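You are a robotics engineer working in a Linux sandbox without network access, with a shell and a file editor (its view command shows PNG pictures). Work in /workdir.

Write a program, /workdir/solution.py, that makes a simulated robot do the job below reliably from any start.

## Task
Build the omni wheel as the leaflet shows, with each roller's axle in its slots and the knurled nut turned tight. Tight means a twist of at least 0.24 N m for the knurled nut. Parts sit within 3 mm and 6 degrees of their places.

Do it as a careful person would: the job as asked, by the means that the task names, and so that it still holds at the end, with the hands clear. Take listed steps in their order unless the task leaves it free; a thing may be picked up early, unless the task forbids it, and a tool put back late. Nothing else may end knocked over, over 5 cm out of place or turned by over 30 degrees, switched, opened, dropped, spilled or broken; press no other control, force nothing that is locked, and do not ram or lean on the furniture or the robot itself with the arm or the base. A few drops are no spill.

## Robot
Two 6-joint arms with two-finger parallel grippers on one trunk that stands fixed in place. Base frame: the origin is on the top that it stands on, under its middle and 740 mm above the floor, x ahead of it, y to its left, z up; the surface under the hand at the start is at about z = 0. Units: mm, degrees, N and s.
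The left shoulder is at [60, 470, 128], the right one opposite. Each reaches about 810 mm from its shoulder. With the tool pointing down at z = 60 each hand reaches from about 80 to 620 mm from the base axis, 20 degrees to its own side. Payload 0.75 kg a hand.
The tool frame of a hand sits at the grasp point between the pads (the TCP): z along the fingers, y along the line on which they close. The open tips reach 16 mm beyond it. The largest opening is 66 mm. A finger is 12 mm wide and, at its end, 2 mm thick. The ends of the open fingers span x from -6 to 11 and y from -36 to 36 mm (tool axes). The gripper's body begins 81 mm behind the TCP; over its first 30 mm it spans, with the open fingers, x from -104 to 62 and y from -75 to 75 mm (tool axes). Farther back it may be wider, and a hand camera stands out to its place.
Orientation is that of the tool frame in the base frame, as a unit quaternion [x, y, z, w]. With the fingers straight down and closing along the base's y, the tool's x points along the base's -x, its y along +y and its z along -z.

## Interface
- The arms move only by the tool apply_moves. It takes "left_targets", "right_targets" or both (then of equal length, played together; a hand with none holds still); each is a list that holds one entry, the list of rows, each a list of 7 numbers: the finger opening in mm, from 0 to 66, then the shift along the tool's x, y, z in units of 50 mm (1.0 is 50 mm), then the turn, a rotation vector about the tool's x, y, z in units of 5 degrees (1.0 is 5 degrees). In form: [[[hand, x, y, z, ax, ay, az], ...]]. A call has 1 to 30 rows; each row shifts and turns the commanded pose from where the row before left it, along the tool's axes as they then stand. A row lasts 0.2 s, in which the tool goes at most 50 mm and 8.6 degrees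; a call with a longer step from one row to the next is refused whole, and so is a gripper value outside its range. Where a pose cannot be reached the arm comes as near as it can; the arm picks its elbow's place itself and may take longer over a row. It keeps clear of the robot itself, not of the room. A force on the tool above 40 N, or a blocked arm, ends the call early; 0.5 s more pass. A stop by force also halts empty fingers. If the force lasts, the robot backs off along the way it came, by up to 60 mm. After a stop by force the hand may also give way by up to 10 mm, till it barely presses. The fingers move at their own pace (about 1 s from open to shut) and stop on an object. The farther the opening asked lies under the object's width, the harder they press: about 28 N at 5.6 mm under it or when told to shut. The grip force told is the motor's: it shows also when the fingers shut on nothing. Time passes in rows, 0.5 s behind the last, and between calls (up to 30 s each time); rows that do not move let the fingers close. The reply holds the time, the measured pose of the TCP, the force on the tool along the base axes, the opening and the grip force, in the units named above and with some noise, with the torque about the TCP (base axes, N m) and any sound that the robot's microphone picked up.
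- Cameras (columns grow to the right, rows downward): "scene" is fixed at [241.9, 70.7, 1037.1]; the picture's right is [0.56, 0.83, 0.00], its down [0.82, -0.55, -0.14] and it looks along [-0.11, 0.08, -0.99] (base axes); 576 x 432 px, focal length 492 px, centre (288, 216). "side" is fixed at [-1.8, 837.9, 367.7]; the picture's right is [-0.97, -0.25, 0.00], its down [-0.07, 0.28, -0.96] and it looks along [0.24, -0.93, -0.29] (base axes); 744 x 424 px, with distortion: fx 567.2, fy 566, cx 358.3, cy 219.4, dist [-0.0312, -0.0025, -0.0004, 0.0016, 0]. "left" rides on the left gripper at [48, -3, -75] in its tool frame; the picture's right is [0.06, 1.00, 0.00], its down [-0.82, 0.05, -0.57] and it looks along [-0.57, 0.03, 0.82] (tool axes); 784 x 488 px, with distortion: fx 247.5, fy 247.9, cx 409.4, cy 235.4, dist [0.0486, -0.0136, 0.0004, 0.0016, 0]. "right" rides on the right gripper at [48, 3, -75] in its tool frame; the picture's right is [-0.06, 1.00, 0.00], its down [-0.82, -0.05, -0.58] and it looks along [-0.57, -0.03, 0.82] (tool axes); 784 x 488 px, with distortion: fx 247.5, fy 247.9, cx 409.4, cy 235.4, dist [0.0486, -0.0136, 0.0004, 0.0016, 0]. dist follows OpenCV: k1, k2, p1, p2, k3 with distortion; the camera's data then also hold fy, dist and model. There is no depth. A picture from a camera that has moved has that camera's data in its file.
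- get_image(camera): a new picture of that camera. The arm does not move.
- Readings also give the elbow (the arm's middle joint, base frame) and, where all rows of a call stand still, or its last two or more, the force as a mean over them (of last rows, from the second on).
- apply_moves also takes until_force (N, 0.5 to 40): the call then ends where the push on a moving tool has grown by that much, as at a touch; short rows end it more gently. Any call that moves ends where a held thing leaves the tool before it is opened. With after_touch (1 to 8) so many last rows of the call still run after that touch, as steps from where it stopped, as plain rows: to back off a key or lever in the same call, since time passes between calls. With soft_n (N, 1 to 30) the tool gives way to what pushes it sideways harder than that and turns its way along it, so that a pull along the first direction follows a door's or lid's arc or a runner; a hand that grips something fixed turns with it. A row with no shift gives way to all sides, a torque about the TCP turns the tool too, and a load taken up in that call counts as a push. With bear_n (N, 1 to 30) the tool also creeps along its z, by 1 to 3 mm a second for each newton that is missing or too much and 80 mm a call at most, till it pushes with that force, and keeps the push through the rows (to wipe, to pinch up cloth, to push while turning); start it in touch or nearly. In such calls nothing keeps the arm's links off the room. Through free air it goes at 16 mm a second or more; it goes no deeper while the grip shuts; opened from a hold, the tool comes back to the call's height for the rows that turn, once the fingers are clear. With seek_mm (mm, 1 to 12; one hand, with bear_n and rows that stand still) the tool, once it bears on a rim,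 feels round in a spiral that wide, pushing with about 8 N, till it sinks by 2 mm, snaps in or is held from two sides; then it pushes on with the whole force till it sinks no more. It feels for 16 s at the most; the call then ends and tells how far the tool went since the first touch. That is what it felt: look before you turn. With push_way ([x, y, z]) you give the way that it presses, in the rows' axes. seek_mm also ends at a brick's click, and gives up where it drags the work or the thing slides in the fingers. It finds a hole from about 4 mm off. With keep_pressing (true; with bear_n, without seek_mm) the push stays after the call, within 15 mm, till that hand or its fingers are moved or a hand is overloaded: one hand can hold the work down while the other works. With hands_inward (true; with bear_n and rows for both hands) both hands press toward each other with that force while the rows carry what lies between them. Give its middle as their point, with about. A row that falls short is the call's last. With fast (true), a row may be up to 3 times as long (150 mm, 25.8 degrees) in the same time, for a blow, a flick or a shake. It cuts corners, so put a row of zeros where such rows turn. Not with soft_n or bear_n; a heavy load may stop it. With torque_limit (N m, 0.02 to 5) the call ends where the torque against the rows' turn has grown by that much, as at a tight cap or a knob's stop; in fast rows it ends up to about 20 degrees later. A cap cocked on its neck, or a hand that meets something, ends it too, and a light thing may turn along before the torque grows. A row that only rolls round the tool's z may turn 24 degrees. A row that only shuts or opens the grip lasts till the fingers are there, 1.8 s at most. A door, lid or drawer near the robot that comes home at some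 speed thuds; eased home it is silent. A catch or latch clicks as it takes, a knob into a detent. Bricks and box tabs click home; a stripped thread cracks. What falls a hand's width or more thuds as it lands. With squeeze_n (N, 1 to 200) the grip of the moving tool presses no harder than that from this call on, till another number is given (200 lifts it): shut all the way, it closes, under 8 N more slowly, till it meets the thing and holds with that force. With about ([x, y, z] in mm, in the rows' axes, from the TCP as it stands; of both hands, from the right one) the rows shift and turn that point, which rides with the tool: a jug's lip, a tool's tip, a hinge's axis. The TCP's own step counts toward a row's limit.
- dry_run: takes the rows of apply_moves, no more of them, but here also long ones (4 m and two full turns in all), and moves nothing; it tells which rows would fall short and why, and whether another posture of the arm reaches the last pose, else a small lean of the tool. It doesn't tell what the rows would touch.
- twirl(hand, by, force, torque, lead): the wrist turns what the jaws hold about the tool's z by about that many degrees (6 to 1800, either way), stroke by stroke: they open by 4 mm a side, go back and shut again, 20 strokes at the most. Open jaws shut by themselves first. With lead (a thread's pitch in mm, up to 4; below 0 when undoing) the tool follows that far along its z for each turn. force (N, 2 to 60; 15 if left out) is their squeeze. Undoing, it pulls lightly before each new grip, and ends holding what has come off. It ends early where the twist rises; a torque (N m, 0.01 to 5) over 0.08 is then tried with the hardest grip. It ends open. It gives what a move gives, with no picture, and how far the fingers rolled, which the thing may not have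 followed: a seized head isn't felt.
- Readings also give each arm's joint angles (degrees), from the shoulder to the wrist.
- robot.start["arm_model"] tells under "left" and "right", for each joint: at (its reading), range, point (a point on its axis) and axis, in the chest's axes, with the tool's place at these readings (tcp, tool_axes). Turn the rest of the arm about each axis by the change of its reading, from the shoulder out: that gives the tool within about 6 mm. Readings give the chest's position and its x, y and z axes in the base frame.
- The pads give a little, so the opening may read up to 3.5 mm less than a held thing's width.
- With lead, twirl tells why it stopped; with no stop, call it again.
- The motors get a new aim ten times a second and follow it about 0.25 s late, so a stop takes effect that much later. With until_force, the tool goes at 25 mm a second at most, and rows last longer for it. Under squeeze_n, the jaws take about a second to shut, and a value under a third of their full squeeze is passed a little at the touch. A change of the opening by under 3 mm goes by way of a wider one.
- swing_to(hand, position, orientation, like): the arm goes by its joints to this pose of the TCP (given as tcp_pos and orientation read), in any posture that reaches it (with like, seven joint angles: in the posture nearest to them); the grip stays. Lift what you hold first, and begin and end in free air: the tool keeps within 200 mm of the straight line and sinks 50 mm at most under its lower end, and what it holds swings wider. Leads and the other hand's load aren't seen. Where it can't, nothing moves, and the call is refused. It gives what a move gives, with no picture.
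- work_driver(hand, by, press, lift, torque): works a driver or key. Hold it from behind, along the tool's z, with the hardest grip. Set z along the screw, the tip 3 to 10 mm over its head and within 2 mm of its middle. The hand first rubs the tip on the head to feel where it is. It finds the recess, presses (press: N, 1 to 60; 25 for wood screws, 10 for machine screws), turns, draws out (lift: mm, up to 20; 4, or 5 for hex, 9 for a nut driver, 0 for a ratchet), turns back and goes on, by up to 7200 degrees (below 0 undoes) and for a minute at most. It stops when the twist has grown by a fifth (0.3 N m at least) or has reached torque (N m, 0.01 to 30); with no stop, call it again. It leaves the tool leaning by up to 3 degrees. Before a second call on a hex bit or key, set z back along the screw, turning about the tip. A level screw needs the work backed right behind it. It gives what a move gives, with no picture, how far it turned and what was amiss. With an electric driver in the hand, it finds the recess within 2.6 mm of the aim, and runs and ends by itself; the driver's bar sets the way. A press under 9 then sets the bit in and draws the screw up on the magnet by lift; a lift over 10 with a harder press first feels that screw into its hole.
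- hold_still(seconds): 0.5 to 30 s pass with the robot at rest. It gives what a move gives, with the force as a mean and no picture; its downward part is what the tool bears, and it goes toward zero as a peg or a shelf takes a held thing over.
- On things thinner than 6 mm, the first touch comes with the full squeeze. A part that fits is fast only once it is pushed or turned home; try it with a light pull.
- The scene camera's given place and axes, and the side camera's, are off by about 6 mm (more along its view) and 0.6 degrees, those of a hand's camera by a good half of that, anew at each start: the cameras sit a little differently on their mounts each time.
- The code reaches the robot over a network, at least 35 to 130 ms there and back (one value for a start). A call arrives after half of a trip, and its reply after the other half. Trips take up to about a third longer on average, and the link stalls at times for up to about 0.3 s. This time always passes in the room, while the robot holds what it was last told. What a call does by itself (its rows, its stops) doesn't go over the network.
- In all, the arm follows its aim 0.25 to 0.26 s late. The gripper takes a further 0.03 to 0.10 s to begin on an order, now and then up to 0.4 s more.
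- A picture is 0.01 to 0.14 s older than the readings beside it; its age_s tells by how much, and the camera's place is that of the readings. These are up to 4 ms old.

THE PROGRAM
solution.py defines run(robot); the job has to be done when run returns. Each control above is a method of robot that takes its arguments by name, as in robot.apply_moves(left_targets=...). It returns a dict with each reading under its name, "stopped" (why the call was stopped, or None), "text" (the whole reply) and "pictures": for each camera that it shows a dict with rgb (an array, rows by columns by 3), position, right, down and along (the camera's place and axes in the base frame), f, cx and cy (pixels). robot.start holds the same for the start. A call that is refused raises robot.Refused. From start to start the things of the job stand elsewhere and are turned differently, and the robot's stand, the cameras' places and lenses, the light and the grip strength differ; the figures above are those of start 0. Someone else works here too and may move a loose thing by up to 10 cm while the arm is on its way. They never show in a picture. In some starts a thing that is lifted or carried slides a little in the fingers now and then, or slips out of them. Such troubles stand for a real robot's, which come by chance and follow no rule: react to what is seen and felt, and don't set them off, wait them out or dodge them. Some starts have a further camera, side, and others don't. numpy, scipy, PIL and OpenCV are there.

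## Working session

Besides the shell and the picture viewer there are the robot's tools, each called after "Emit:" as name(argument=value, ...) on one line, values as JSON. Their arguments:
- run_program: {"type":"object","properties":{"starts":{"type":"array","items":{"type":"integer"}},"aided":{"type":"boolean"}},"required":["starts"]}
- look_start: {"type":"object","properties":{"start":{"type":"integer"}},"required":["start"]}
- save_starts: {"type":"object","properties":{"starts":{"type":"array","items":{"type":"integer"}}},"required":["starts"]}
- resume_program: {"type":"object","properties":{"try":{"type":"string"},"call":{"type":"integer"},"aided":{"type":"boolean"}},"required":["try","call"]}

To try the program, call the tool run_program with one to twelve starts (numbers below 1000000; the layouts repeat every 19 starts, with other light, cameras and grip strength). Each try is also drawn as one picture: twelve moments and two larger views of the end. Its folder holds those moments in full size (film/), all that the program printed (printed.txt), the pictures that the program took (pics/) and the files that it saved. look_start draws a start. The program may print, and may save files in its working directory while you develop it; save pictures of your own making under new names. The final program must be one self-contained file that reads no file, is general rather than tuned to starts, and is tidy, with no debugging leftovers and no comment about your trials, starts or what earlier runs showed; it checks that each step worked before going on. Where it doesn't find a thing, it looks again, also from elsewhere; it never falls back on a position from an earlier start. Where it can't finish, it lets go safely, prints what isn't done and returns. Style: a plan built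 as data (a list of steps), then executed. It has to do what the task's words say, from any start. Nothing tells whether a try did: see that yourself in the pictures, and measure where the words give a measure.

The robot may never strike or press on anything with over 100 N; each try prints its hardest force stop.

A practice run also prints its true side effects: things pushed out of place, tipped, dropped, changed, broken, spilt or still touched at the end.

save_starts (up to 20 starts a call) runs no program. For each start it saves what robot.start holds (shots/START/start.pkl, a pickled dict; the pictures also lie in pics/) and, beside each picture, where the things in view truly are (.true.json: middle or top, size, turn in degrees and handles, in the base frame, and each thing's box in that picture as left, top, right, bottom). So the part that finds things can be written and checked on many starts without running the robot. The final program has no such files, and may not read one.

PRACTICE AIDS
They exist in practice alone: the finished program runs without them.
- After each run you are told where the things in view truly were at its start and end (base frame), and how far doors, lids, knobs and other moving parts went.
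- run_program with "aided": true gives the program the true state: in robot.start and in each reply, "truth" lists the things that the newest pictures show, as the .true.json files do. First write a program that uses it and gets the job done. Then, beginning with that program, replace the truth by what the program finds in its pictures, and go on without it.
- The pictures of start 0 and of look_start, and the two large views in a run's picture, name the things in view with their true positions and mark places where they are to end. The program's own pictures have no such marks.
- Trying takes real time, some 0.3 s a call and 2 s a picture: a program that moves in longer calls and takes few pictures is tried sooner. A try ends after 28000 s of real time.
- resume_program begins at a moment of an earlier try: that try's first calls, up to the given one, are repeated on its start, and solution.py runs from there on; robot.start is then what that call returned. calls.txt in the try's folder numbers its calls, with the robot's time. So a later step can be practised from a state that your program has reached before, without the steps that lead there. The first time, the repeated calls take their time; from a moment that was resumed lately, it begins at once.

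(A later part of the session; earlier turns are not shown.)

```bash
cd /workdir && cat src/g_job.py src/h_plan.py
```

```text
# ---------------------------------------------------------------------------- the job

# Views of the lower hub that tell the joints' offsets apart: roll, height, shift along the tool's x and y.
CALIBRATION_VIEWS = [(90, 140, 0, -90), (90, 140, 0, 40), (0, 150, 0, 90), (0, 150, 0, -90), (-90, 140, 0, 0), (0, 80, 0, 0)]
SLOT_OPENING, NUT_OPENING, NUT_GRIP = 33.0, 56.0, 26.0
STROKE, STROKE_PRESS, SNUG_TWIST = 150.0, 10.0, 0.15
# Twists beyond the wrist's own friction, in N m, with a margin over the 0.24 asked for; the roll that is free for them.
FULL_TWIST, ENOUGH_TWIST, TWIST_ROOM, LAST_ROLL = 0.39, 0.31, 27.0, 164.0
HELPER_LEANS, HELPER_PRESS = (54.0, 50.0), 20.0


class Job(Bench):
    """The steps of the plan; each ends by checking what it has done."""

    def __init__(self, robot):
        super().__init__(robot)
        self.troubled = self.surveyed = self.calibrated = self.rollers_checked = self.snug = False
        self.stroke_press, self.twists = STROKE_PRESS, []

    # ------------------------------------------------------------------------ getting ready, also after a setback

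    def set_back(self):
        self.troubled = True
        self.surveyed = self.inspected = self.rollers_checked = False

    def free_hands(self):
        """Lays down what a hand still holds and draws the hands up from the table."""
        for arm in self.arms:
            if arm.opening < arm.grip + 2:
                arm.load = None
            elif not arm.load:
                arm.let_go(8)
            self.draw_up(arm)
        for arm in self.arms:
            if arm.load:
                self.see_load_if_visible(arm)
                self.overlook()
                self.lay_aside(arm, self.arms)
        self.troubled = False

    def give_up(self):
        """Leaves the hands empty and clear, as far as that can be done gently."""
        with suppress(Setback, self.robot.Refused):
            self.free_hands()
        for arm in self.arms:
            with suppress(Setback, self.robot.Refused):
                if arm.load:
                    self.put_down(arm, flat(arm.pose @ arm.held, arm.load.rest))
                self.park(arm)

    def survey(self):
        self.search(A_LOWER_HUB)
        self.surveyed = True

    def calibrate(self):
        """Learns how the cameras sit and how far the joints' readings are off."""
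        for arm, roll in itertools.product(self.arms, (0, 70, -70, 140, -140)):
            if arm.mount_share < 0.92:
                self.travel(arm, from_polar(arm.side, (SIGN[arm.side] * 20, drawn_in(20), *PARKED[2:5], roll)))
                arm.calibrate_mount()
        if any(arm.mount_share < 0.75 for arm in self.arms):
            raise Setback("the fingers are not to be seen")
        before, views, hub = self.hub, [], self.hub
        for arm in self.arms:
            for view in CALIBRATION_VIEWS:
                self.travel(arm, self.viewpoint(arm, hub, *view, room=25))
                fit = find_hub(arm.look(), LOWER_HUB, hub[:2, 3], 70)
                if fit and fit.good(60, 0.6):
                    views.append((arm, arm.q, inv(arm.pose) @ fit.pose))
                    hub = calibrate_joints(self.arms, views)
            if sum(view[0] is arm for view in views) < 4:
                raise Setback("the %s camera does not see the lower hub well" % arm.side)
        self.scene_error += hub[:3, 3] - before[:3, 3]
        self.search(A_LOWER_HUB)
        if apart(self.hub, hub) > 6:
            self.scene_error[:] = 0
            raise Setback("the lower hub is not where it was")
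        self.calibrated = True

    def inspect(self):
        """Sees how far the wheel is built, from further sides while in doubt; an upper hub that lies askew is taken off."""
        arm, doubtful = self.nearest(self.hub), set(range(6))
        arm.grip = WIDE
        for roll in (0, 120, -120):
            self.travel(arm, self.viewpoint(arm, self.hub, roll, 105, -15))
            picture = arm.look()
            top = find_hub(picture, WHEEL, self.hub[:2, 3], 40, UPPER_SEAT)
            lies_on_top = bool(top) and top.pose[2, 3] > UPPER_SEAT / 2
            self.covered = lies_on_top and (is_seated_upper_hub(top.pose) or bool(self.nut_height))
            if self.covered:
                self.hub, self.seated, doubtful = top.pose, set(range(6)), set()
                self.see_nut(picture)
                self.notice(picture, self.hub[:2, 3], 100)
            elif not lies_on_top:
                doubtful = self.see_slots(picture, doubtful)
            if not doubtful:
                break
        if lies_on_top and not self.covered:
            self.take(arm, Part(AN_UPPER_HUB, top.pose))
            self.lay_aside(arm, self.arms)
            self.seated.clear()
            return
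        self.parts += [Part(A_ROLLER, self.hub @ slot(k)) for k in doubtful
                       if all(apart(part.pose, self.hub @ slot(k)) > 18 for part in self.known(A_ROLLER))]
        self.inspected, self.rollers_checked = True, len(self.seated) == 6

    def see_slots(self, picture, slots):
        """Checks these slots of the open hub; returns those that are neither empty nor known to hold a seated roller."""
        fit = find_hub(picture, A_LOWER_HUB.shape, self.hub[:2, 3], 40)
        if not fit:
            raise Setback("the lower hub is not where it was")
        self.hub, self.nut_height = fit.pose, None
        seats = {k: like(fit.pose, self.hub) @ slot(k) for k in slots}
        empty = {k for k in slots if is_empty(picture, seats[k])}
        self.seated = (self.seated | {k for k in slots if is_seated_roller(picture, seats[k])}) - empty
        self.notice(picture, self.hub[:2, 3], 100)
        return slots - empty - self.seated

    # ------------------------------------------------------------------------ the lower hub

    def seats(self, arm, hub, held, obstacles, spare=0.0):
        """For each open slot that the arm can lay a roller into, held so: the roller's pose in the hub's frame."""
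        seats = {}
        for k, turn in itertools.product(set(range(6)) - self.seated, (0, 180)):
            tool = hub @ slot(k) @ pose(rz(turn)) @ inv(held)
            if (tilt(tool) < 12 and abs(wrap(heading(held), 180)) < 10 and lowest_tip(tool, SLOT_OPENING) > 0.5
                    and all(reaches(arm.side, T, spare) and clearance(T, SLOT_OPENING, obstacles) > spare - 0.5
                            for T in (tool, shift(z=25) @ tool, shift(z=55) @ tool))):
                seats.setdefault(k, []).append((abs(inverse(arm.side, tool)[5]), turn))
        return {k: slot(k) @ pose(rz(min(turns)[1])) for k, turns in seats.items()}

    def open_slots(self, arm, hub, spare=0.0):
        return set(self.seats(arm, hub, inv(A_ROLLER.holds[0].tool), self.obstacles(A_LOWER_HUB, A_ROLLER), spare))

    def over_axis(self, arm, hub, roll, tip):
        """The upright tool on the wheel's axis with its fingertips at this height."""
        return from_polar(arm.side, (*to_polar(arm.side, hub)[:2], tip + TIP, 0, 0, roll))

    def workers(self, hub, spare=0.0):
        """The arms that can turn their hand freely over the wheel's axis, nearest first."""
        fixtures = self.fixtures()
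        return [arm for arm in sorted(self.arms, key=lambda arm: to_polar(arm.side, hub)[1])
                if all(reaches(arm.side, T, spare) and clearance(T, NUT_OPENING, fixtures) > 5 + spare
                       for roll in range(-150, 151, 30) for tip in (40, 85) for T in [self.over_axis(arm, hub, roll, tip)])]

    def suits(self, hub, spare=0.0):
        """Whether the rest of the wheel can be built with the lower hub at this pose."""
        workers = self.workers(hub, spare)
        return (bool(workers) and all(self.nearest(part.pose) in workers for part in self.known(AN_UPPER_HUB))
                and len(self.seated.union(*(self.open_slots(arm, hub, spare) for arm in self.arms))) == 6)

    def has_room(self):
        return self.covered or self.suits(self.hub)

    def move_hub(self):
        """Carries the lower hub by its bolt to the nearest place that suits."""
        arm, hub = self.nearest(self.hub), self.hub
        others = self.obstacles(A_LOWER_HUB, A_ROLLER)
        others = others[others[:, 2] - others[:, 3] < 50]
        rollers = [part.pose for part in self.known(A_ROLLER)]

        def cost(T):
            return apart(T, hub) + 40 * sum(apart(T, roller) < HUB_RADIUS + 30 for roller in rollers)

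        sites = [pose(rz(heading(hub) + turn), place) for turn in (0, 20, -20)
                 for place in floor_grid(hub[:2, 3], 180, 0, 10).reshape(-1, 3)]
        site = next((T for T in sorted(sites, key=cost)
                     if (np.linalg.norm(others[:, :2] - T[:2, 3], axis=1) - others[:, 3]).min() > HUB_RADIUS + 20
                     and reaches(arm.side, self.over_axis(arm, T, 0, 85)) and self.suits(T, 3)), None)
        if site is None:
            raise Setback("there is no better place for the lower hub")
        for part in self.known(A_ROLLER):
            if apart(site, part.pose) < HUB_RADIUS + 30:
                taker = self.nearest(part.pose)
                self.take(taker, part)
                self.lay_aside(taker, self.arms, placed(A_LOWER_HUB.balls, site))
                return
        self.inspected = False
        self.take(arm, self.known(A_LOWER_HUB)[0], 32)
        self.put_down(arm, like(site, arm.pose @ arm.held), 32)

    def see_hub(self, arm):
        """Fits the part in the hand and the lower hub, which must be about where it was."""
        picture = arm.look()
        self.see_load(arm, picture)
        self.hub = self.fit_hub(picture, self.seated)

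    def fit_hub(self, picture, filled):
        """The pose of the lower hub, with rollers in these slots, as the picture shows it."""
        shape = with_rollers(LOWER_HUB, filled)
        fit = fit_near(picture, shape, self.hub, (3, 3, 1, 0.5, 0.5, 3), 5)
        if not fit.good(40, 0.6):
            rough = find_hub(picture, A_LOWER_HUB.shape, self.hub[:2, 3], 30)
            fit = fit_near(picture, shape, flat(like(rough.pose, self.hub)), (3, 3, 1, 0.5, 0.5, 3), 3) if rough else fit
        if not fit.good(40, 0.6):
            raise Setback("the lower hub is not where it was")
        return fit.pose

    # ------------------------------------------------------------------------ the rollers

    def add_roller(self):
        """Lays a roller into its slots; one that sits askew in the fingers is laid aside to be gripped anew."""
        fitters = [arm for arm in self.arms if self.open_slots(arm, self.hub)]
        arm = self.fetch(A_ROLLER, fitters)

        def above(height):
            return shift(z=height) @ self.hub @ seats[k] @ inv(arm.held)

        for _ in range(5):
            seats = self.seats(arm, self.hub, arm.held, self.obstacles())
            if not seats:
                self.lay_aside(arm, fitters)
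                return
            k = max(seats, key=lambda k: to_polar(arm.partner.side, self.hub @ seats[k])[1])
            self.travel(arm, above(55))
            self.see_hub(arm)
            if norm(arm.miss(above(55))) > 9 or turn_between(arm.pose, above(55)) > 3:
                continue
            arm.lower(above, 30)
            self.see_hub(arm)
            if (k in self.seats(arm, self.hub, arm.held, self.obstacles(), -1) and turn_between(arm.pose, above(30)) < 5
                    and arm.descend(above, (24, 19, 15, 11, 7.5, 3.5, 0.3), 15)):
                break
            arm.back_off(25, max(arm.miss(above(55))[2] - 25, 1))
            self.see_load(arm, arm.look())
        else:
            raise Setback("the roller's axle does not go into its slots")
        arm.let_go(SLOT_OPENING - arm.opening)
        arm.back_off(25, 35)
        picture = arm.look()
        self.hub = hub = self.fit_hub(picture, self.seated | {k})
        if not is_seated_roller(picture, hub @ slot(k)):
            raise Setback("the roller's axle is not seen to be in its slots")
        self.seated.add(k)

    # ------------------------------------------------------------------------ the upper hub

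    def add_upper_hub(self):
        """Lowers the upper hub over the bolt with its gaps over the rollers."""
        workers = self.workers(self.hub)
        arm = self.fetch(AN_UPPER_HUB, workers)
        if tilt(arm.held) > 5:
            self.lay_aside(arm, workers)
            return
        seat = min((pose(rz(60 * k), (0, 0, UPPER_SEAT)) for k in range(6)),
                   key=lambda T: abs(abs(inverse(arm.side, self.hub @ T @ inv(arm.held))[5]) - 90))

        def above(height):
            return shift(z=height) @ self.hub @ seat @ inv(arm.held)

        obstacles = self.obstacles()
        for _ in range(4):
            self.travel(arm, max((above(58) @ shift(y=aside) for aside in (95, -95)),
                                 key=lambda T: (reaches(arm.side, T), clearance(T, arm.grip, obstacles, arm.load) > 10,
                                                -to_polar(arm.side, T)[1])))
            self.see_hub(arm)
            self.travel(arm, above(62))
            arm.lower(above, 50)
            self.see_load(arm, arm.look())
            if arm.descend(above, (45, 41, 37, 33, 29, 24, 17, 11, 7, 3, -0.3), 33, 1.0):
                break
            arm.back_off(25, max(UPPER_SEAT + 35 - (arm.pose @ arm.held)[2, 3], 1))
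        else:
            self.seated.clear()
            raise Setback("the upper hub does not go down between the rollers")
        arm.let_go(14)
        arm.back_off(25, 35)
        top = find_hub(arm.look(), WHEEL, self.hub[:2, 3], 20, UPPER_SEAT)
        if not (top and is_seated_upper_hub(top.pose)):
            raise Setback("the upper hub is not seated")
        self.hub, self.covered = top.pose, True

    # ------------------------------------------------------------------------ the nut

    def see_wheel(self, picture):
        """Fits the covered wheel, which may have turned a little with the nut."""
        top = self.hub @ shift(z=UPPER_SEAT)
        guess = best_guess(picture, WHEEL, top, [top @ pose(rz(turn)) for turn in range(-30, 30, 3)])
        fit = fit_near(picture, WHEEL, guess, (3, 3, 2, 0.5, 0.5, 5), 5)
        if not (fit.good(50, 0.55) and is_seated_upper_hub(fit.pose, 4.5)):
            raise Setback("the wheel is not where it was")
        self.hub = fit.pose
        picture.camera = shift(z=UPPER_SEAT - fit.pose[2, 3]) @ picture.camera

    def see_nut(self, picture):
        """Measures how high the nut sits on the bolt."""
        fit = max((fit_shape(picture, NUT, self.hub @ shift(z=z), (2, 2, 4, 1, 1, 0.01), (6, 4, 3, 2))
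                   for z in np.linspace(NUT_SEAT, BOLT_TOP, 3)), key=lambda fit: fit.count)
        on_bolt = fit.good(25, 0.5) and apart(fit.pose, self.hub) < 2.5
        self.nut_height = fit.pose[2, 3] if on_bolt else None
        if not on_bolt or self.nut_height > NUT_SEAT + 2:
            self.snug, self.twists = False, []

    def see_wheel_and_nut(self, arm):
        picture = arm.look()
        free = picture.hidden.copy()
        picture.hide(NUT, self.hub @ shift(z=self.nut_height), 6)
        self.see_wheel(picture)
        picture.hidden = free
        self.see_nut(picture)
        if not self.nut_height:
            raise Setback("the nut is not on the bolt")

    def start_nut(self):
        """Sets the nut on the bolt's end and gives it its first stroke."""
        workers = self.workers(self.hub) or [self.nearest(self.hub)]
        arm = self.fetch(A_NUT, workers)

        def above(height):
            return self.over_axis(arm, self.hub, -STROKE, BOLT_TOP + height - TIP) @ shift(*-arm.held[:3, 3])

        def sits_straight():
            return tilt(arm.held) < 4 and norm(arm.held[:2, 3]) < 4.5

        def look():
            picture = arm.look()
            self.see_load(arm, picture)
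            self.see_wheel(picture)

        for _ in range(5):
            if not sits_straight():
                self.lay_aside(arm, workers)
                return
            self.travel(arm, above(38))
            look()
            arm.lower(above, 19)
            look()
            if sits_straight() and (arm.descend(above, (14, 10, 6.5, 3.5, -0.5), 3.5, 1.1) or arm.miss(above(0))[2] > -2):
                break
            arm.back_off(20, 1)
        else:
            raise Setback("the nut does not get onto the bolt")
        arm.load, self.nut_height = None, BOLT_TOP
        self.stroke(arm)

    def stroke(self, arm):
        """Turns the gripped nut with a light push till the wrist or the nut stops; tells whether the nut did."""
        arm.press(self.stroke_press)
        stopped = arm.turn(STROKE - arm.roll, torque_limit=SNUG_TWIST)
        arm.press(0)
        arm.set_grip(NUT_OPENING)
        self.see_wheel_and_nut(arm)
        return stopped

    def around_nut(self, arm, roll, back=0.0):
        """Brings the open fingers round the nut at this roll, clear of the upper hub."""
        def above(height):
            return self.over_axis(arm, self.hub, roll, max(NUT_SEAT + 6, self.nut_height + 3) + height) @ shift(-back)

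        if apart(arm.pose, self.hub) < 7 and arm.pose[2, 3] < 72:
            arm.turn(roll - arm.roll)
        else:
            self.draw_up(arm)
            arm.grip = WIDE
            self.travel(arm, above(45))
            arm.grip = NUT_OPENING
        for _ in range(5):
            self.see_wheel_and_nut(arm)
            x, y, z = arm.miss(above(0))
            if math.hypot(x, y) < 1.8 and -3.5 < z < 1.2 and tilt(arm.pose) < 3:
                return
            if z > -30:
                arm.glide(above(32), 8)
            arm.lower(above, 18)
            arm.descend(above, (12, 8, 4.5, 2), 12, 6)
        raise Setback("the fingers do not get round the nut")

    def grip_nut(self, arm, grip):
        if not arm.set_grip(grip, 2 * NUT_RADIUS):
            raise Setback("the fingers did not close on the nut")

    def nut_turner(self):
        return min(self.workers(self.hub) or [self.nearest(self.hub)], key=self.is_parked)

    def run_nut_down(self):
        """Strokes till the nut meets the upper hub; one that jams before that is turned back first."""
        arm, heights = self.nut_turner(), []
        while len(heights) < 4 or heights[-4] - heights[-1] > 1.5:
            self.around_nut(arm, -STROKE)
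            self.grip_nut(arm, NUT_GRIP)
            stopped = self.stroke(arm)
            heights.append(self.nut_height)
            if self.nut_height < NUT_SEAT + 1.5 and (stopped or len(heights) > 1 and heights[-2] - heights[-1] < 0.4):
                self.snug = True
                return
            if stopped:
                self.around_nut(arm, STROKE)
                self.grip_nut(arm, NUT_GRIP)
                arm.turn(-STROKE)
                arm.set_grip(NUT_OPENING)
        self.stroke_press += 3
        raise Setback("the nut does not go down")

    def is_tight(self):
        """The first rounds go for the full twist; if the fingers keep slipping short of it, less will do."""
        return max(self.twists, default=0) >= (FULL_TWIST if len(self.twists) < 3 else ENOUGH_TWIST)

    def tighten(self):
        """One hand holds the wheel down by a spoke while the other twists the nut, in small steps."""
        arm = self.nut_turner()
        facing = wrap(to_polar(arm.side, self.hub)[0] - to_polar(arm.partner.side, self.hub)[0])
        self.around_nut(arm, max(facing - TWIST_ROOM - 4, -LAST_ROLL), 2)
        arm.turn(4, 1.0)
        friction, twist = max(arm.twist, 0.03), 0.0
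        self.grip_nut(arm, 0)
        with self.holding_down(arm.partner):
            for _ in range(round((min(facing + TWIST_ROOM, LAST_ROLL) - arm.roll) / 2.5)):
                arm.turn(2.5, 1.0, rest=3)
                if arm.grips(2 * NUT_RADIUS) and lowest_tip(arm.pose, arm.opening) > NUT_SEAT + 2:
                    twist = max(twist, arm.twist - friction)
                if twist >= FULL_TWIST:
                    break
            arm.press(0)
            arm.set_grip(NUT_OPENING)
        self.twists.append(twist)
        self.see_wheel_and_nut(arm)

    @contextmanager
    def holding_down(self, arm):
        """The shut fingers lean in from their shoulder's side and press on the nearest spoke."""
        place = min((carry(self.hub @ pose(rz(30 + 60 * k)), (51, 0, UPPER_SEAT + 8)) for k in range(6)),
                    key=lambda place: norm(place - shoulder(arm.side)))
        back = (shoulder(arm.side) - place) * [1, 1, 0]
        back /= norm(back)
        obstacles = self.obstacles(A_LOWER_HUB)
        lean = max(HELPER_LEANS, key=lambda lean: min(
            clearance(forward(arm.side, arm.leaning(place, lean) + arm.offsets), 0, obstacles), 8))
        way = [arm.leaning(place + 140 * back + 110 * UP, 0), arm.leaning(place + 60 * back + 80 * UP, lean),
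               arm.leaning(place + 22 * UP, lean)]
        arm.grip = 0.0
        self.move(arm, forward(arm.side, way[0] + arm.offsets))
        try:
            for q in way[1:]:
                arm.sweep(q)
            for height in (12, 5, -1, -4):
                arm.creep(np.linspace(arm.q, arm.leaning(place + height * UP, lean), 5)[1:])
            arm.press(HELPER_PRESS)
            if abs(carry(arm.pose, FINGERTIP)[2] - place[2]) > 5:
                raise Setback("the helping hand has missed the spoke")
            yield
        finally:
            for q in way[::-1]:
                arm.sweep(q)
            arm.grip = WIDE

    def clear_hands(self):
        for arm in self.arms:
            self.draw_up(arm)
            self.park(arm)


def is_empty(picture, seat):
    """Whether the place of a roller is in view and lighter than one."""
    seen, light = picture.at(carry(seat, floor_grid((0, 0), 10, 0)[2:-2]), "light")
    return seen.mean() >= 0.25 and light[seen].mean() > 0.365


def is_seated_roller(picture, seat):
    """Whether a roller lies in line with its slots, and neither end of its axle on their rim."""
    fit = fit_shape(picture, ROLLER, seat, (2, 2, 3, 0.01, 4, 4), (5, 4, 3, 2))
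    x, y, z, _, pitch, yaw = to_six(inv(seat) @ fit.pose)
    return (fit.good(15, 0.5) and abs(x) < 2.5 and abs(y) < 2.2 and abs(yaw) < 4
            and z > -3.5 and z + 20 * abs(math.radians(pitch)) < 2.8)


def is_seated_upper_hub(T, slack=2.0):
    return abs(T[2, 3] - UPPER_SEAT - 0.5) < slack and tilt(T) < slack + 0.5


# ---------------------------------------------------------------------------- the plan

Step = namedtuple("Step", "name done action tries")

PLAN = [
    Step("free the hands", lambda job: not job.troubled, Job.free_hands, 45),
    Step("find the parts", lambda job: job.surveyed, Job.survey, 40),
    Step("calibrate the arms", lambda job: job.calibrated, Job.calibrate, 5),
    Step("look the wheel over", lambda job: job.inspected, Job.inspect, 45),
    Step("give the lower hub room", Job.has_room, Job.move_hub, 9),
    *(Step("lay roller %d in its slots" % count, lambda job, count=count: len(job.seated) >= count, Job.add_roller, 12)
      for count in range(1, 7)),
    Step("check the rollers", lambda job: job.rollers_checked, Job.inspect, 8),
    Step("put on the upper hub", lambda job: job.covered, Job.add_upper_hub, 8),
    Step("start the nut", lambda job: job.nut_height, Job.start_nut, 8),
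    Step("run the nut down", lambda job: job.snug, Job.run_nut_down, 6),
    Step("tighten the nut", Job.is_tight, Job.tighten, 8),
    Step("clear the hands", lambda job: all(map(job.is_parked, job.arms)), Job.clear_hands, 4),
]


def run(robot):
    """Always takes the first step that is not done, so whatever a setback has undone is done again."""
    job, tries = Job(robot), Counter()
    while step := next((step for step in PLAN if not step.done(job)), None):
        tries[step.name] += 1
        if tries[step.name] > step.tries:
            print("Not done: %s, and the steps after it." % step.name)
            job.give_up()
            return
        try:
            step.action(job)
        except (Setback, robot.Refused) as setback:
            print("Setback (%s): %s" % (step.name, setback))
            job.set_back()
    print("The wheel is built and its nut is tight.")
```

```bash
cd /workdir && cat dev/t_rt.py && cat dev/mock.py && cat dev/ed.py && cat dev/debug.py dev/drops.py
```

```text
from u import *
import random
class A(Arm):
    def __init__(s,side): s.side=side; s.offsets=np.zeros(6); s.load=None
    def is_let_go_to(s,T): return True
b=Bench.__new__(Bench); b.failed_holds=[]; b.leaflet=pose(rz(0),(440,0,0)); b.bin=[]; b.parts=[]
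ob=b.fixtures(); rng=random.Random(int(sys.argv[1])); C=Counter(); bad=[]
for i in range(int(sys.argv[2])):
    side=rng.choice(('left','right')); arm=A(side)
    zone=rng.choice(('foot','foot','pole','leaflet'))
    if zone=='foot':
        r=rng.uniform(135,300); sw=rng.uniform(0,125); xy=shoulder(side)[:2]+rz(SIGN[side]*sw)[:2,0]*r
    elif zone=='pole': xy=rz(rng.uniform(-110,110))[:2,0]*rng.uniform(85,150)
    else: xy=np.array([rng.uniform(350,415),rng.uniform(-240,240)])
    kind=rng.choice((A_ROLLER,A_ROLLER,A_ROLLER,A_NUT,AN_UPPER_HUB))
    if (np.linalg.norm(ob[:,:2]-xy,axis=1)-ob[:,3])[ob[:,2]-ob[:,3]<30].min()<{A_ROLLER:25,A_NUT:22,AN_UPPER_HUB:66}[kind]: continue
    part=Part(kind,pose(rz(rng.uniform(0,360)),(*xy,kind.rest)))
    H=[(h.cost,a.side,h) for a in (A('left'),A('right')) for h in [b.best_hold(a,part,ob)] if h]
    if not H: C[zone,'nohold']+=1; bad.append((zone,kind.name,xy.round(),round(heading(part.pose)),'nohold')); continue
    _,side,h=min(H); hover=h.tool@shift(z=-HOVER); P=from_polar(side,PARKED); res='ok'
    other=from_polar(side,(SIGN[side]*70,480,75,0,0,rng.uniform(-150,150)))
    for name,a,g,ld,op in (('in',P,hover,None,66),('in2',other,hover,None,66),('out',hover@shift(1,-1,20),P,None,66),('outload',hover@shift(1,1,2),other,kind,h.width)):
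        try: route(side,a,g,lambda T:clearance(T,op,ob,ld))
        except Setback: res=name; bad.append((zone,kind.name,xy.round(),round(heading(part.pose)),name,to_polar(side,hover).round(),round(leeway(side,hover)))); break
    C[zone,res]+=1
print(sorted(C.items()))
for x in bad[:int(sys.argv[3])]: print(*x)
"""offline fuzz of the logic: ideal kinematics with dead band, oracle vision.  usage: mock.py seed0 seed1 [file]"""
import sys, pickle, glob, json, random, time, io, contextlib, traceback, types, os
import numpy as np
SRC = sys.argv[3] if len(sys.argv) > 3 else '/workdir/dev/lib.py'
def truth(st):
    th = {}
    for f in glob.glob(f'/workdir/shots/{st}/pics/*.true.json'):
        for t in json.load(open(f))['things']: th[(t['name'], tuple(t['centre']))] = t
    return list(th.values())
def trial(seed):
    M = types.ModuleType('M'); exec(compile(open(SRC).read(), 'src', 'exec'), M.__dict__); globals().update({k: v for k, v in M.__dict__.items() if not k.startswith('__') and k not in ('run', 'time', 'random', 'pickle', 'traceback', 'true')})
    rng = random.Random(seed); st = seed % 19; notes = []
    KN = {'roller': A_ROLLER, 'lower hub': A_LOWER_HUB, 'upper hub': AN_UPPER_HUB, 'knurled nut': A_NUT, 'roller holder': A_HOLDER}
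    things = []; leaf = None; binp = []
    for t in truth(st):
        c = t['centre']
        if t['name'] in KN:
            k = KN[t['name']]; p = Part(k, pose(rz(t['yaw'] + (90 if k is A_HOLDER else 0)), (c[0], c[1], (c[2] if c[2] > 13 else 11.5) if k is A_ROLLER else 0))); p.on = None; things.append(p)
        if t['name'] == 'leaflet': a = t['yaw'] + 90; leaf = pose(rz(a), np.r_[np.array(c[:2]) - 96 * rz(a)[:2, 0], 0])
    hub, upper, nut, holder = (next(p for p in things if p.kind is k) for k in (A_LOWER_HUB, AN_UPPER_HUB, A_NUT, A_HOLDER))
    c = holder.pose[:2, 3] + (285, 270) if st != 8 else np.array((490, 450.))
    binp = [(c[0] + x, c[1] + y) for x in np.linspace(-118, 118, 12) for y in (-75, 75)] + [(c[0] - 118, c[1] + y) for y in np.linspace(-75, 75, 8)]
    fixed = np.vstack([ROBOT_BALLS, WALL_BALLS, placed(LEAFLET_BALLS, leaf)] + [rod((x, y, 15), (x, y, 115), 5) for x, y in binp])
    RAD = {A_ROLLER: 22, A_LOWER_HUB: 63, AN_UPPER_HUB: 61, A_NUT: 17}
    def heaps(*but): return np.vstack([fixed] + [placed(p.kind.balls, p.pose) for p in things if p not in but and p.on not in ('left', 'right') and not (hub in but and p.on == 'hub')])
    def free(p, xy, margin):
        o = heaps(p); o = o[o[:, 2] - o[:, 3] < 30]
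        return xy[0] > -40 and (np.linalg.norm(o[:, :2] - xy, axis=1) - o[:, 3]).min() > RAD[p.kind] + margin
    def set_pose(p, T):
        if p is hub:
            for o in things:
                if o.on == 'hub': o.pose = T @ inv(hub.pose) @ o.pose
        p.pose = T
    class Robot:
        class Refused(Exception): pass
        def __init__(s):
            s.start = pickle.load(open(f'/workdir/shots/{st}/start.pkl', 'rb')); s.t = 0; s.n = 0
            s.q = {a: np.delete(np.array(s.start[a + '_joint angles'], float), 2) for a in SIGN}
            s.cmd = {a: forward(a, s.q[a] + LEAD_MIDDLE) for a in SIGN}; s.open = {a: 66. for a in SIGN}; s.held = {a: None for a in SIGN}; s.twist = {a: 0 for a in SIGN}
            s.start = s.reply(); s.wound = 0; s.best = 0
            s.moves = sorted(rng.choice((rng.randint(8, 60), rng.randint(8, 320))) for _ in range(rng.choice((1, 1, 2)))); s.fuse = None; s.drops = rng.choice((0, 1, 2)); s.hit = set()
        def tool(s, a): return forward(a, s.q[a])
        def reply(s, stopped=None, text=''):
            r = dict(t=s.t, stopped=stopped, text=text)
            for a in SIGN:
                T = s.tool(a); r.update({a + '_tcp_pos': T[:3, 3], a + '_orientation': Rotation.from_matrix(T[:3, :3]).as_quat(), a + '_joint angles': np.insert(s.q[a], 2, 0), a + '_opening': s.open[a], a + '_ft_force': [0, 0, 0], a + '_ft_torque': [0, 0, s.twist[a]]})
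            return r
        def meddle(s):
            s.n += 1
            if s.n > 2500: raise RuntimeError('too long')
            if s.moves and s.n >= s.moves[0] and all(s.tool(a)[2, 3] > 120 for a in SIGN):
                s.moves.pop(0); loose = [p for p in things if p.on is None and p.kind is not A_HOLDER]
                p = hub if rng.random() < 0.6 and hub.on is None and upper.on != 'hub' else rng.choice(loose)
                if p is hub and upper.on == 'hub' and not os.environ.get('LATE'): return
                for _ in range(50):
                    xy = p.pose[:2, 3] + rz(rng.uniform(0, 360))[:2, 0] * rng.uniform(40, 100)
                    if free(p, xy, 10):
                        set_pose(p, pose(rz(heading(p.pose) + rng.uniform(-20, 20)), (*xy, p.kind.rest))); notes.append('moved %s to %d,%d @%d' % (p.kind.name, *xy, s.n)); break
        def land(s, a, dropped=False):
            p = s.held[a][0]; s.held[a] = None; L = inv(hub.pose) @ p.pose
            if p is nut and p.on == 'hub': return
            p.on = None
            if p.kind is A_ROLLER and hub.on is None:
                for k in range(6):
                    if norm((L - slot(k))[:3, 3]) < 2.5 and abs(wrap(heading(inv(slot(k)) @ L), 180)) < 4: p.on, p.pose = 'hub', hub.pose @ slot(k); return
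            if p is upper and norm(L[:2, 3]) < 2 and abs(wrap(heading(L), 60)) < 3 and L[2, 3] < 50: p.on, p.pose = 'hub', hub.pose @ shift(z=16); return
            xy = p.pose[:2, 3]
            if not dropped and p.kind.shape.lowest(p.pose) > 3: notes.append('RELEASED HIGH %s' % p.kind.name)
            for i in range(300):
                c = xy + rz(rng.uniform(0, 360))[:2, 0] * (i * 0.7 + dropped * rng.uniform(0, 30))
                if free(p, c, 0): break
            set_pose(p, nut_at((*c, 17), rng.uniform(0, 360), 90) if p is nut and dropped and rng.random() < .4 else pose(rz(heading(p.pose) + dropped * rng.uniform(-40, 40)), (*c, p.kind.rest)))
            if dropped: notes.append('dropped %s at %d,%d t%d @%d' % (p.kind.name, *c, tilt(p.pose), s.n))
        def grip(s, a, g):
            T = s.tool(a)
            if s.held[a]:
                if g > s.open[a]: s.land(a); s.open[a] = g; s.twist[a] = 0
                return
            if g < s.open[a]:
                for p in things:
                    if p.kind is A_HOLDER or p.on == 'hub' and p is not nut or p is hub and nut.on == 'hub': continue
                    L = inv(T) @ p.pose; c = carry(L, (0, 0, {A_ROLLER: 0, A_LOWER_HUB: 36, AN_UPPER_HUB: 14, A_NUT: 7.5}[p.kind]))
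                    d = abs(L[1, 0]); w = {A_ROLLER: 23 if d < .5 else 35.7 if d < .93 else 44, A_LOWER_HUB: 12, AN_UPPER_HUB: 44, A_NUT: 15 if abs(L[1, 2]) > .8 else 34}[p.kind]
                    if abs(c[0] - 3) < 9 and abs(c[1]) < 8 and 0 < c[2] < 27 and g < w - 1 < s.open[a]:
                        s.held[a] = (p, squared(L, p.kind)); s.open[a] = w - 1
                        if p.on != 'hub':
                            p.on = a; s.fuse = rng.randint(6, 45) if s.drops and rng.random() < (.15 if p.kind is A_ROLLER else .5) else None
                        return
            s.open[a] = g
        def apply_moves(s, left_targets=None, right_targets=None, torque_limit=None):
            s.meddle(); a = 'left' if left_targets else 'right'; rows = (left_targets or right_targets)[0]; text = ''; stop = None; s.t += .8
            assert 1 <= len(rows) <= 30
            for r in rows:
                assert 0 <= r[0] <= 66 and norm(r[1:4]) <= 1 and (norm(r[4:]) * 5 <= 8.6 or norm(r[1:6]) == 0 and abs(r[6]) * 5 <= 24.001), r
                s.t += .2; s.grip(a, r[0]); s.cmd[a] = s.cmd[a] @ from_six(np.r_[np.array(r[1:4]) * 50, np.array(r[4:]) * 5])
                aim = inverse(a, s.cmd[a])
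                if abs(aim[3]) > 90: aim = np.r_[aim[:3], wrap(aim[3] + 180), -aim[4], wrap(aim[5] + 180)]
                aim[5] = s.q[a][5] + wrap(aim[5] - s.q[a][5])
                if norm((forward(a, aim) - s.cmd[a])[:3, 3]) > 2 or abs(aim[5]) > 178: text = 'out of reach'; notes.append('UNREACH @%d' % s.n); break
                q = np.clip(s.q[a], aim - LEAD_MIDDLE - LEAD_PLAY, aim - LEAD_MIDDLE + LEAD_PLAY); T = forward(a, q); h = s.held[a]
                if h and h[0] is nut and nut.on == 'hub':
                    d = (q[5] - s.q[a][5]) * SIGN[a]; s.q[a][5] = q[5]; s.wound += d
                    nut.pose = hub.pose @ shift(z=max(36, 46 - s.wound * 1.75 / 360)); s.twist[a] = .03 + max(0, s.wound - 10 / 1.75 * 360) * .017; s.best = max(s.best, s.twist[a] - .03)
                    if torque_limit and s.twist[a] > torque_limit: stop = 'torque'; break
                    continue
                if s.open[a] < 3 and upper.on == 'hub' and carry(T, FINGERTIP)[2] < 23.5: continue
                s.q[a] = q
                if h:
                    set_pose(h[0], T @ h[1])
                    if h[0] is nut and apart(nut.pose, hub.pose) < 2.5 and nut.pose[2, 3] < 46.5 and upper.on == 'hub': nut.on = 'hub'; s.fuse = None
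                    if s.fuse is not None:
                        s.fuse -= 1
                        if s.fuse < 0 and h[0].kind.shape.lowest(h[0].pose) > 5: s.fuse = None; s.drops -= 1; s.land(a, True); s.open[a] = r[0]; stop = 'the held thing left the tool'; break
                if T[2, 3] < 330 and s.open[a] > 3:
                    gap = clearance(T, s.open[a], heaps(*([h[0]] if h else [])))
                    if gap < -4.5 and s.n // 6 not in s.hit: s.hit.add(s.n // 6); notes.append('HIT %s %.0f at %d,%d,%d @%d' % (a, gap, *T[:3, 3], s.n))
            if stop: s.cmd = {b: s.tool(b) for b in SIGN}
            return s.reply(stop, text)
        def swing_to(s, hand, position, orientation, like):
            s.meddle(); s.cmd[hand] = pose(Rotation.from_quat(orientation).as_matrix(), position); return s.reply()
        def get_image(s, camera):
            s.meddle(); s.t += 1
            d = dict(f=492, cx=288, cy=216, size=(576, 432), cam=pose(np.array([[.56, .83, 0], [.82, -.55, -.14], [-.11, .08, -.99]]).T, (242, 71, 1037))) if camera == 'scene' else dict(f=247.5, cx=409, cy=235, size=(784, 488))
            return {'pictures': {camera: d}}
    class Pic(Picture):
        def __init__(p, d, camera=None):
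            p.size = np.array(d['size']); p.focal = np.array([d['f']] * 2); p.centre = np.array([d['cx'], d['cy']]); p.lens = np.zeros(5); p.camera = d['cam'] if camera is None else camera; p.hidden = np.zeros(1); p.load = []
        def hide(p, *a): pass
        def at(p, points, *names): return [p.project(points)[1]] + [None] * len(names)
    def sees(pic, p):
        return pic.project(p.pose[None, :3, 3])[1][0]
    def near(pic, kind, mid, reach): return [Fit(p.pose.copy(), 100, .9) for p in things if p.kind is kind and p.on not in SIGN and sees(pic, p) and np.abs(p.pose[:2, 3] - mid).max() < reach]
    def find_hub(pic, shape, mid, reach, z=0):
        if shape.colour == 'blue' and upper.on == 'hub': return None
        f = next(iter(near(pic, A_LOWER_HUB if shape.colour == 'blue' else AN_UPPER_HUB, mid, reach)), None)
        if f and shape is WHEEL and upper.on != 'hub': return None
        if f: f.pose = f.pose @ pose(rz(-60 * (heading(f.pose) // 60)))
        return f
    def fit_shape(pic, shape, guess, *a):
        kind = {'blue': A_LOWER_HUB, 'orange': AN_UPPER_HUB, 'black': A_ROLLER, 'yellow': A_NUT}[shape.colour]
        for p in things:
            if p.kind is kind and sees(pic, p):
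                T = p.pose
                if kind is A_NUT: T = min((T @ pose(rz(k)) for k in range(0, 360, 3)), key=lambda T: norm(T[:3, 0] - guess[:3, 0]))
                else: T = like(T, guess) if kind is not A_ROLLER else T if T[:3, 0] @ guess[:3, 0] > 0 else T @ pose(rz(180))
                if norm((T - guess)[:3, 3]) < 9: return Fit(T.copy(), 100, .9)
        return Fit(guess)
    M.Picture = Pic; M.find_hub = find_hub; M.fit_shape = M.fit_near = fit_shape; M.best_guess = lambda pic, shape, guess, others: guess
    M.find_rollers = lambda pic, mid, reach: near(pic, A_ROLLER, mid, reach + 30)
    M.find_nut = lambda pic, mid, reach: next(iter(near(pic, A_NUT, mid, reach + 60)), None)
    M.find_holder = lambda pic, mid, reach: next(iter(near(pic, A_HOLDER, mid, reach)), None)
    M.find_leaflet = lambda pic: leaf; M.find_bin = lambda pic: binp; M.light_round = lambda *a: 1
    M.is_empty = lambda pic, seat: not any(p.kind is A_ROLLER and apart(p.pose, seat) < 15 for p in things)
    M.Arm.calibrate_mount = lambda s: setattr(s, 'mount_share', 1.0)
    robot = Robot(); out = io.StringIO(); t0 = time.time()
    with contextlib.redirect_stdout(out):
        try: M.run(robot)
        except Exception: print('CRASH', traceback.format_exc()[-500:])
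    ok = sum(p.on == 'hub' for p in things) == 8 and robot.best >= .3 and 'is tight' in out.getvalue()
    lines = Counter(l.replace('Setback ', '') for l in out.getvalue().split('\n') if l and 'is tight' not in l)
    odd = [n for n in notes if n[0].isupper()]
    if not ok or odd or sum(lines.values()) > len(notes) + 1 or os.environ.get('V'):
        print(seed, 'L%d' % st, 'ok' if ok else 'FAIL', 't%d n%d %ds' % (robot.t, robot.n, time.time() - t0), '; '.join(notes[:7]), '|', '; '.join('%dx %s' % (n, l) for l, n in lines.items() if n > 1 or not ok or os.environ.get('V'))[:600], flush=True)
    return ok
if __name__ == '__main__':
    r = [trial(s) for s in range(int(sys.argv[1]), int(sys.argv[2]))]
    print('ok', sum(r), 'of', len(r))
def sub(path, old, new):
    path='/workdir/src/'+path+'.py'
    s=open(path).read(); assert s.count(old)==1, (path, old, s.count(old)); open(path,'w').write(s.replace(old,new))
def between(path, start, end, new):
    """replace from start up to (not including) end"""
    path='/workdir/src/'+path+'.py'
    s=open(path).read(); assert s.count(start)==1, (path, start, s.count(start))
    i=s.index(start); j=s.index(end,i+1) if end else len(s)
    open(path,'w').write(s[:i]+new+s[j:])


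# ============================================================================ DEBUG (not in the final file)
import pickle, time, traceback
np.set_printoptions(precision=1, suppress=True, linewidth=200)
DBG = {"n": 0, "t": 0.0, "truth": None, "log": [], "depth": 0, "job": None, "stack": []}
TRACE = open("trace.txt", "w")

def say(*a):
    TRACE.write("%3d %5.0f %s%s\n" % (DBG["n"], DBG["t"], "  " * DBG["depth"], " ".join(str(x) for x in a))); TRACE.flush()

class Proxy:
    def __init__(self, robot):
        self._r, self.start, self.Refused = robot, robot.start, robot.Refused
    def __getattr__(self, name):
        f = getattr(self._r, name)
        def g(**k):
            r = f(**k); DBG["n"] += 1
            DBG["t"] = r.get("t", DBG["t"])
            if r.get("truth"): DBG["truth"] = r["truth"]
            if r.get("stopped"): say("STOPPED", r["stopped"])
            for line in r.get("text", "").split("\n"):
                if "sound" in line or "heard" in line or "short" in line: say("TEXT", line)
            if name == "get_image" and k["camera"] == "scene": DBG["log"].append((DBG["n"], "scene", list(DBG["stack"]), None, None, None, r.get("truth")))
            return r
        return g

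def brief(x):
    if isinstance(x, Arm): return x.side
    if isinstance(x, Kind): return x.name
    if isinstance(x, Part): return "%s@%s" % (x.kind.name, brief(x.pose))
    if isinstance(x, Hold): return "hold(%.1f,%s,%d,%d)" % (x.cost, brief(x.tool), x.opening, x.width)
    if isinstance(x, Fit): return "fit(%s,%d,%.2f)" % (brief(x.pose), x.count, x.share)
    if isinstance(x, np.ndarray) and x.shape == (4, 4): return "(%.1f %.1f %.1f h%.1f t%.1f)" % (*x[:3, 3], heading(x), tilt(x))
    if isinstance(x, np.ndarray) and x.size > 12: return "arr"
    if isinstance(x, (list, tuple)): return "[" + " ".join(brief(y) for y in x) + "]"
    if isinstance(x, float): return "%.2f" % x
    if isinstance(x, (Picture, Shape)): return ""
    return str(x)

def traced(cls, name, after=None, quiet=False):
    f = getattr(cls, name)
    def g(self, *a, **k):
        if not quiet: say(name, *[brief(x) for x in a])
        DBG["depth"] += 1; DBG["stack"].append(name)
        try:
            r = f(self, *a, **k)
            if after: say(name if quiet else "=", after(self, r, *a))
            return r
        except Setback as e:
            say("!!", name, e); raise
        finally:
            DBG["depth"] -= 1; DBG["stack"].pop()
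    setattr(cls, name, g)
    return g

def true(name):
    return [(t["centre"], t["yaw"], t["tilt"]) for t in DBG["truth"] or [] if t["name"] == name]

_look = Arm.look
def look(self):
    p = _look(self)
    job = DBG["job"]
    DBG["log"].append((DBG["n"], self.side, list(DBG["stack"]), self.pose, self.mount, self.opening, DBG["truth"],
                       dict(hub=job.hub, held=self.held, load=self.load and self.load.name, seated=set(job.seated), nut=job.nut_height, q=self.q, leaflet=job.leaflet)))
    return p
Arm.look = look
_init = Job.__init__
def init(self, robot):
    _init(self, robot); DBG["job"] = self
Job.__init__ = init

_fit_near, _seated, _fit_shape = fit_near, is_seated_roller, fit_shape
def fit_near(picture, shape, guess, doubt, slack):
    f = _fit_near(picture, shape, guess, doubt, slack)
    if shape.colour in ("blue", "orange"): say("  fit", shape.colour, brief(f))
    return f
def is_seated_roller(picture, seat):
    f = fit_shape(picture, ROLLER, seat, (2, 2, 3, 0.01, 4, 4), (5, 4, 3, 2)); r = _seated(picture, seat)
    say("  seat", r, to_six(inv(seat) @ f.pose), f.count, "%.2f" % f.share)
    return r

q2 = lambda q: "[" + " ".join("%.2f" % v for v in q[:5]) + "]"
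force = lambda a: np.array(a.reply[a.side + "_ft_force"])
traced(Arm, "nudge", lambda s, r, ab, h: "h%.1f miss %s F%s" % (h, to_six(inv(ab(h)) @ s.pose), force(s)), True)
traced(Arm, "lower", lambda s, r, ab, h: "h%.1f miss %s F%s" % (h, to_six(inv(ab(h)) @ s.pose), force(s)), True)
traced(Arm, "set_grip", lambda s, r, o, *a: "%.1f -> %.1f" % (o, s.opening), True)
traced(Arm, "turn", lambda s, r, by, *a: "%.0f stop %s roll %.0f twist %.2f F%s %s q%s" % (by, r, s.roll, s.twist, force(s), brief(s.pose), q2(s.q)), True)
traced(Arm, "press", lambda s, r, f: "%s %.0f F%s q%s aim%s" % (s.side, f, force(s), q2(s.q), q2(s.aim)), True)
traced(Arm, "sweep", lambda s, r, q: "%s tip %s q %s F%s" % (s.side, carry(s.pose, FINGERTIP), s.q, force(s)), True)
traced(Arm, "resume")
traced(Arm, "descend", lambda s, r, *a: "ok" if r else "BLOCKED", True)
_follow = Arm.follow
def follow(self, path, rest=0):
    path = np.vstack([self.q, path]); _follow(self, path[1:], rest)
    DBG["leads"].append((self.side, self.q, self.aim - self.q, path[-1] - path[max(len(path) - 4, 0)], rest, bool(self.load)))
Arm.follow = follow
DBG["leads"] = []
traced(Arm, "calibrate_mount", lambda s, r: "%s %s %s" % (s.side, "%.2f" % s.mount_share, to_six(s.mount)), True)
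traced(Bench, "move", lambda s, r, a, g: "%s to %s miss %s roll %.0f" % (a.side, brief(g), a.miss(g), a.roll), True)
traced(Bench, "notice", lambda s, r, *a: brief(r), True)
traced(Bench, "overlook", lambda s, r: "leaflet %s bin %s" % (brief(s.leaflet), len(s.bin) and np.min(s.bin, 0)), True)
traced(Bench, "see_load", lambda s, r, a, p: brief(a.held) + " pitch %.1f" % np.degrees(np.arcsin(a.held[2, 0])), True)
traced(Bench, "approach", lambda s, r, *a: brief(r))
for name in ("take", "put_down", "lay_aside", "search"): traced(Bench, name)
traced(Job, "see_nut", lambda s, r, p: "%s true %s" % (s.nut_height and round(s.nut_height, 1), true("knurled nut")), True)
for name in ("around_nut", "stroke"): traced(Job, name)
afters = {"calibrate": lambda s, r: "%s %s scene %s" % (s.arms[0].offsets, s.arms[1].offsets, s.scene_error),
          "tighten": lambda s, r: "twists %s true %s %s" % (" ".join("%.2f" % t for t in s.twists), true("knurled nut"), true("lower hub")),
          "inspect": lambda s, r: "%s %s %s" % (s.seated, s.covered, s.nut_height)}
_new = {name: traced(Job, name, afters.get(name)) for name in {step.action.__name__ for step in PLAN}}
PLAN[:] = [step._replace(action=_new[step.action.__name__]) for step in PLAN]
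_run = run
def run(robot):
    try:
        _run(Proxy(robot))
    except Exception:
        print(traceback.format_exc()[-300:]); say(traceback.format_exc())
    finally:
        print("t=%.0f calls=%d cpu=%.0f" % (DBG["t"], DBG["n"], time.process_time()))
        pickle.dump(DBG["log"], open("log.pkl", "wb")); pickle.dump(DBG["leads"], open("leads.pkl", "wb"))


# ============================================================================ DROP TEST (not in the final file)
import random
DROP = {"rng": None, "left": {"roller": 2, "upper hub": 1, "nut": 1}, "fuse": None, "load": None}
_play = Arm.play
def play(self, rows, **limits):
    if DROP["rng"] is None:
        DROP["rng"] = random.Random(int(abs(self.robot.start["left_tcp_pos"][0] * 1000 + self.robot.start["right_tcp_pos"][1] * 77 + self.robot.start["left_ft_force"][0] * 1e4)))
    rng = DROP["rng"]
    if not self.load:
        if not self.partner.load: DROP["load"] = None
        return _play(self, rows, **limits)
    name = self.load.name
    if DROP["load"] is None:
        DROP["load"] = name
        chance = {"roller": 0.33}.get(name, 0.9)
        DROP["fuse"] = rng.randint(9, {"roller": 42, "upper hub": 55, "nut": 42}.get(name, 10)) if DROP["left"].get(name, 0) and rng.random() < chance else None
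    if DROP["fuse"] is None or limits or DROP["fuse"] >= len(rows):
        if DROP["fuse"] is not None: DROP["fuse"] -= len(rows)
        return _play(self, rows, **limits)
    k, DROP["fuse"] = max(DROP["fuse"], 0), None
    DROP["left"][name] -= 1
    rows = rows[:k] + [[min(66.0, self.opening + 12)] + r[1:] for r in rows[k:k + 2]] + [[min(66.0, self.opening + 12)] + [0.0] * 6] * 2
    _play(self, rows); _play(self, self.still())
    say("TEXT test drop", name, "at", brief(self.pose))
    self.resume()
    raise Setback("test drop")
Arm.play = play
```

```bash
cd /workdir && grep -rh "no clear posture" runs/*/printed.txt runs/*/trace.txt runs/*/calls.txt 2>/dev/null | cut -c1-700 | head -5; grep -rl "no clear posture" runs | head; grep -rh "dry_run" dev/*.py | head -5; ls runs | tail -15
```

```text
     left hand would fall short: row 20, 21, 22, 23, 24, 25, 26, 27, 28, 29 (row 20: the arm would meet the robot's body; short by 6.0 mm and 1.0 degrees; no clear posture reaches the last pose from here)
     left hand would fall short: row 23, 24, 25, 26, 27, 28, 29 (row 23: the arm would meet the robot's body; short by 8.0 mm and 1.0 degrees; no clear posture reaches the last pose from here)
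     left hand would fall short: row 21, 22, 23, 24, 25, 26, 27, 28, 29 (row 21: the arm would meet the robot's body; short by 6.0 mm and 1.0 degrees; no clear posture reaches the last pose from here)
     left hand would fall short: row 22, 23, 24, 25, 26, 27, 28, 29 (row 22: the arm would meet the robot's body; short by 4.0 mm and 0.0 degrees; no clear posture reaches the last pose from here)
     left hand would fall short: row 18, 19, 20, 21, 22, 23, 24, 25, 26, 27, 28, 29 (row 18: the arm would meet the robot's body; short by 8.0 mm and 1.0 degrees; no clear posture reaches the last pose from here; it does with the tool turned by [1.0, 30.0, 0.0] degrees about the base axes)
runs/026_start42/printed.txt
runs/026_start23/printed.txt
runs/026_start4/printed.txt
            r = robot.dry_run(left_targets=[rows])
034_start85
034_start86
034_start87
035_start76
035_start77
035_start78
035_start79
035_start80
035_start81
035_start82
035_start83
035_start84
035_start85
035_start86
035_start87
```

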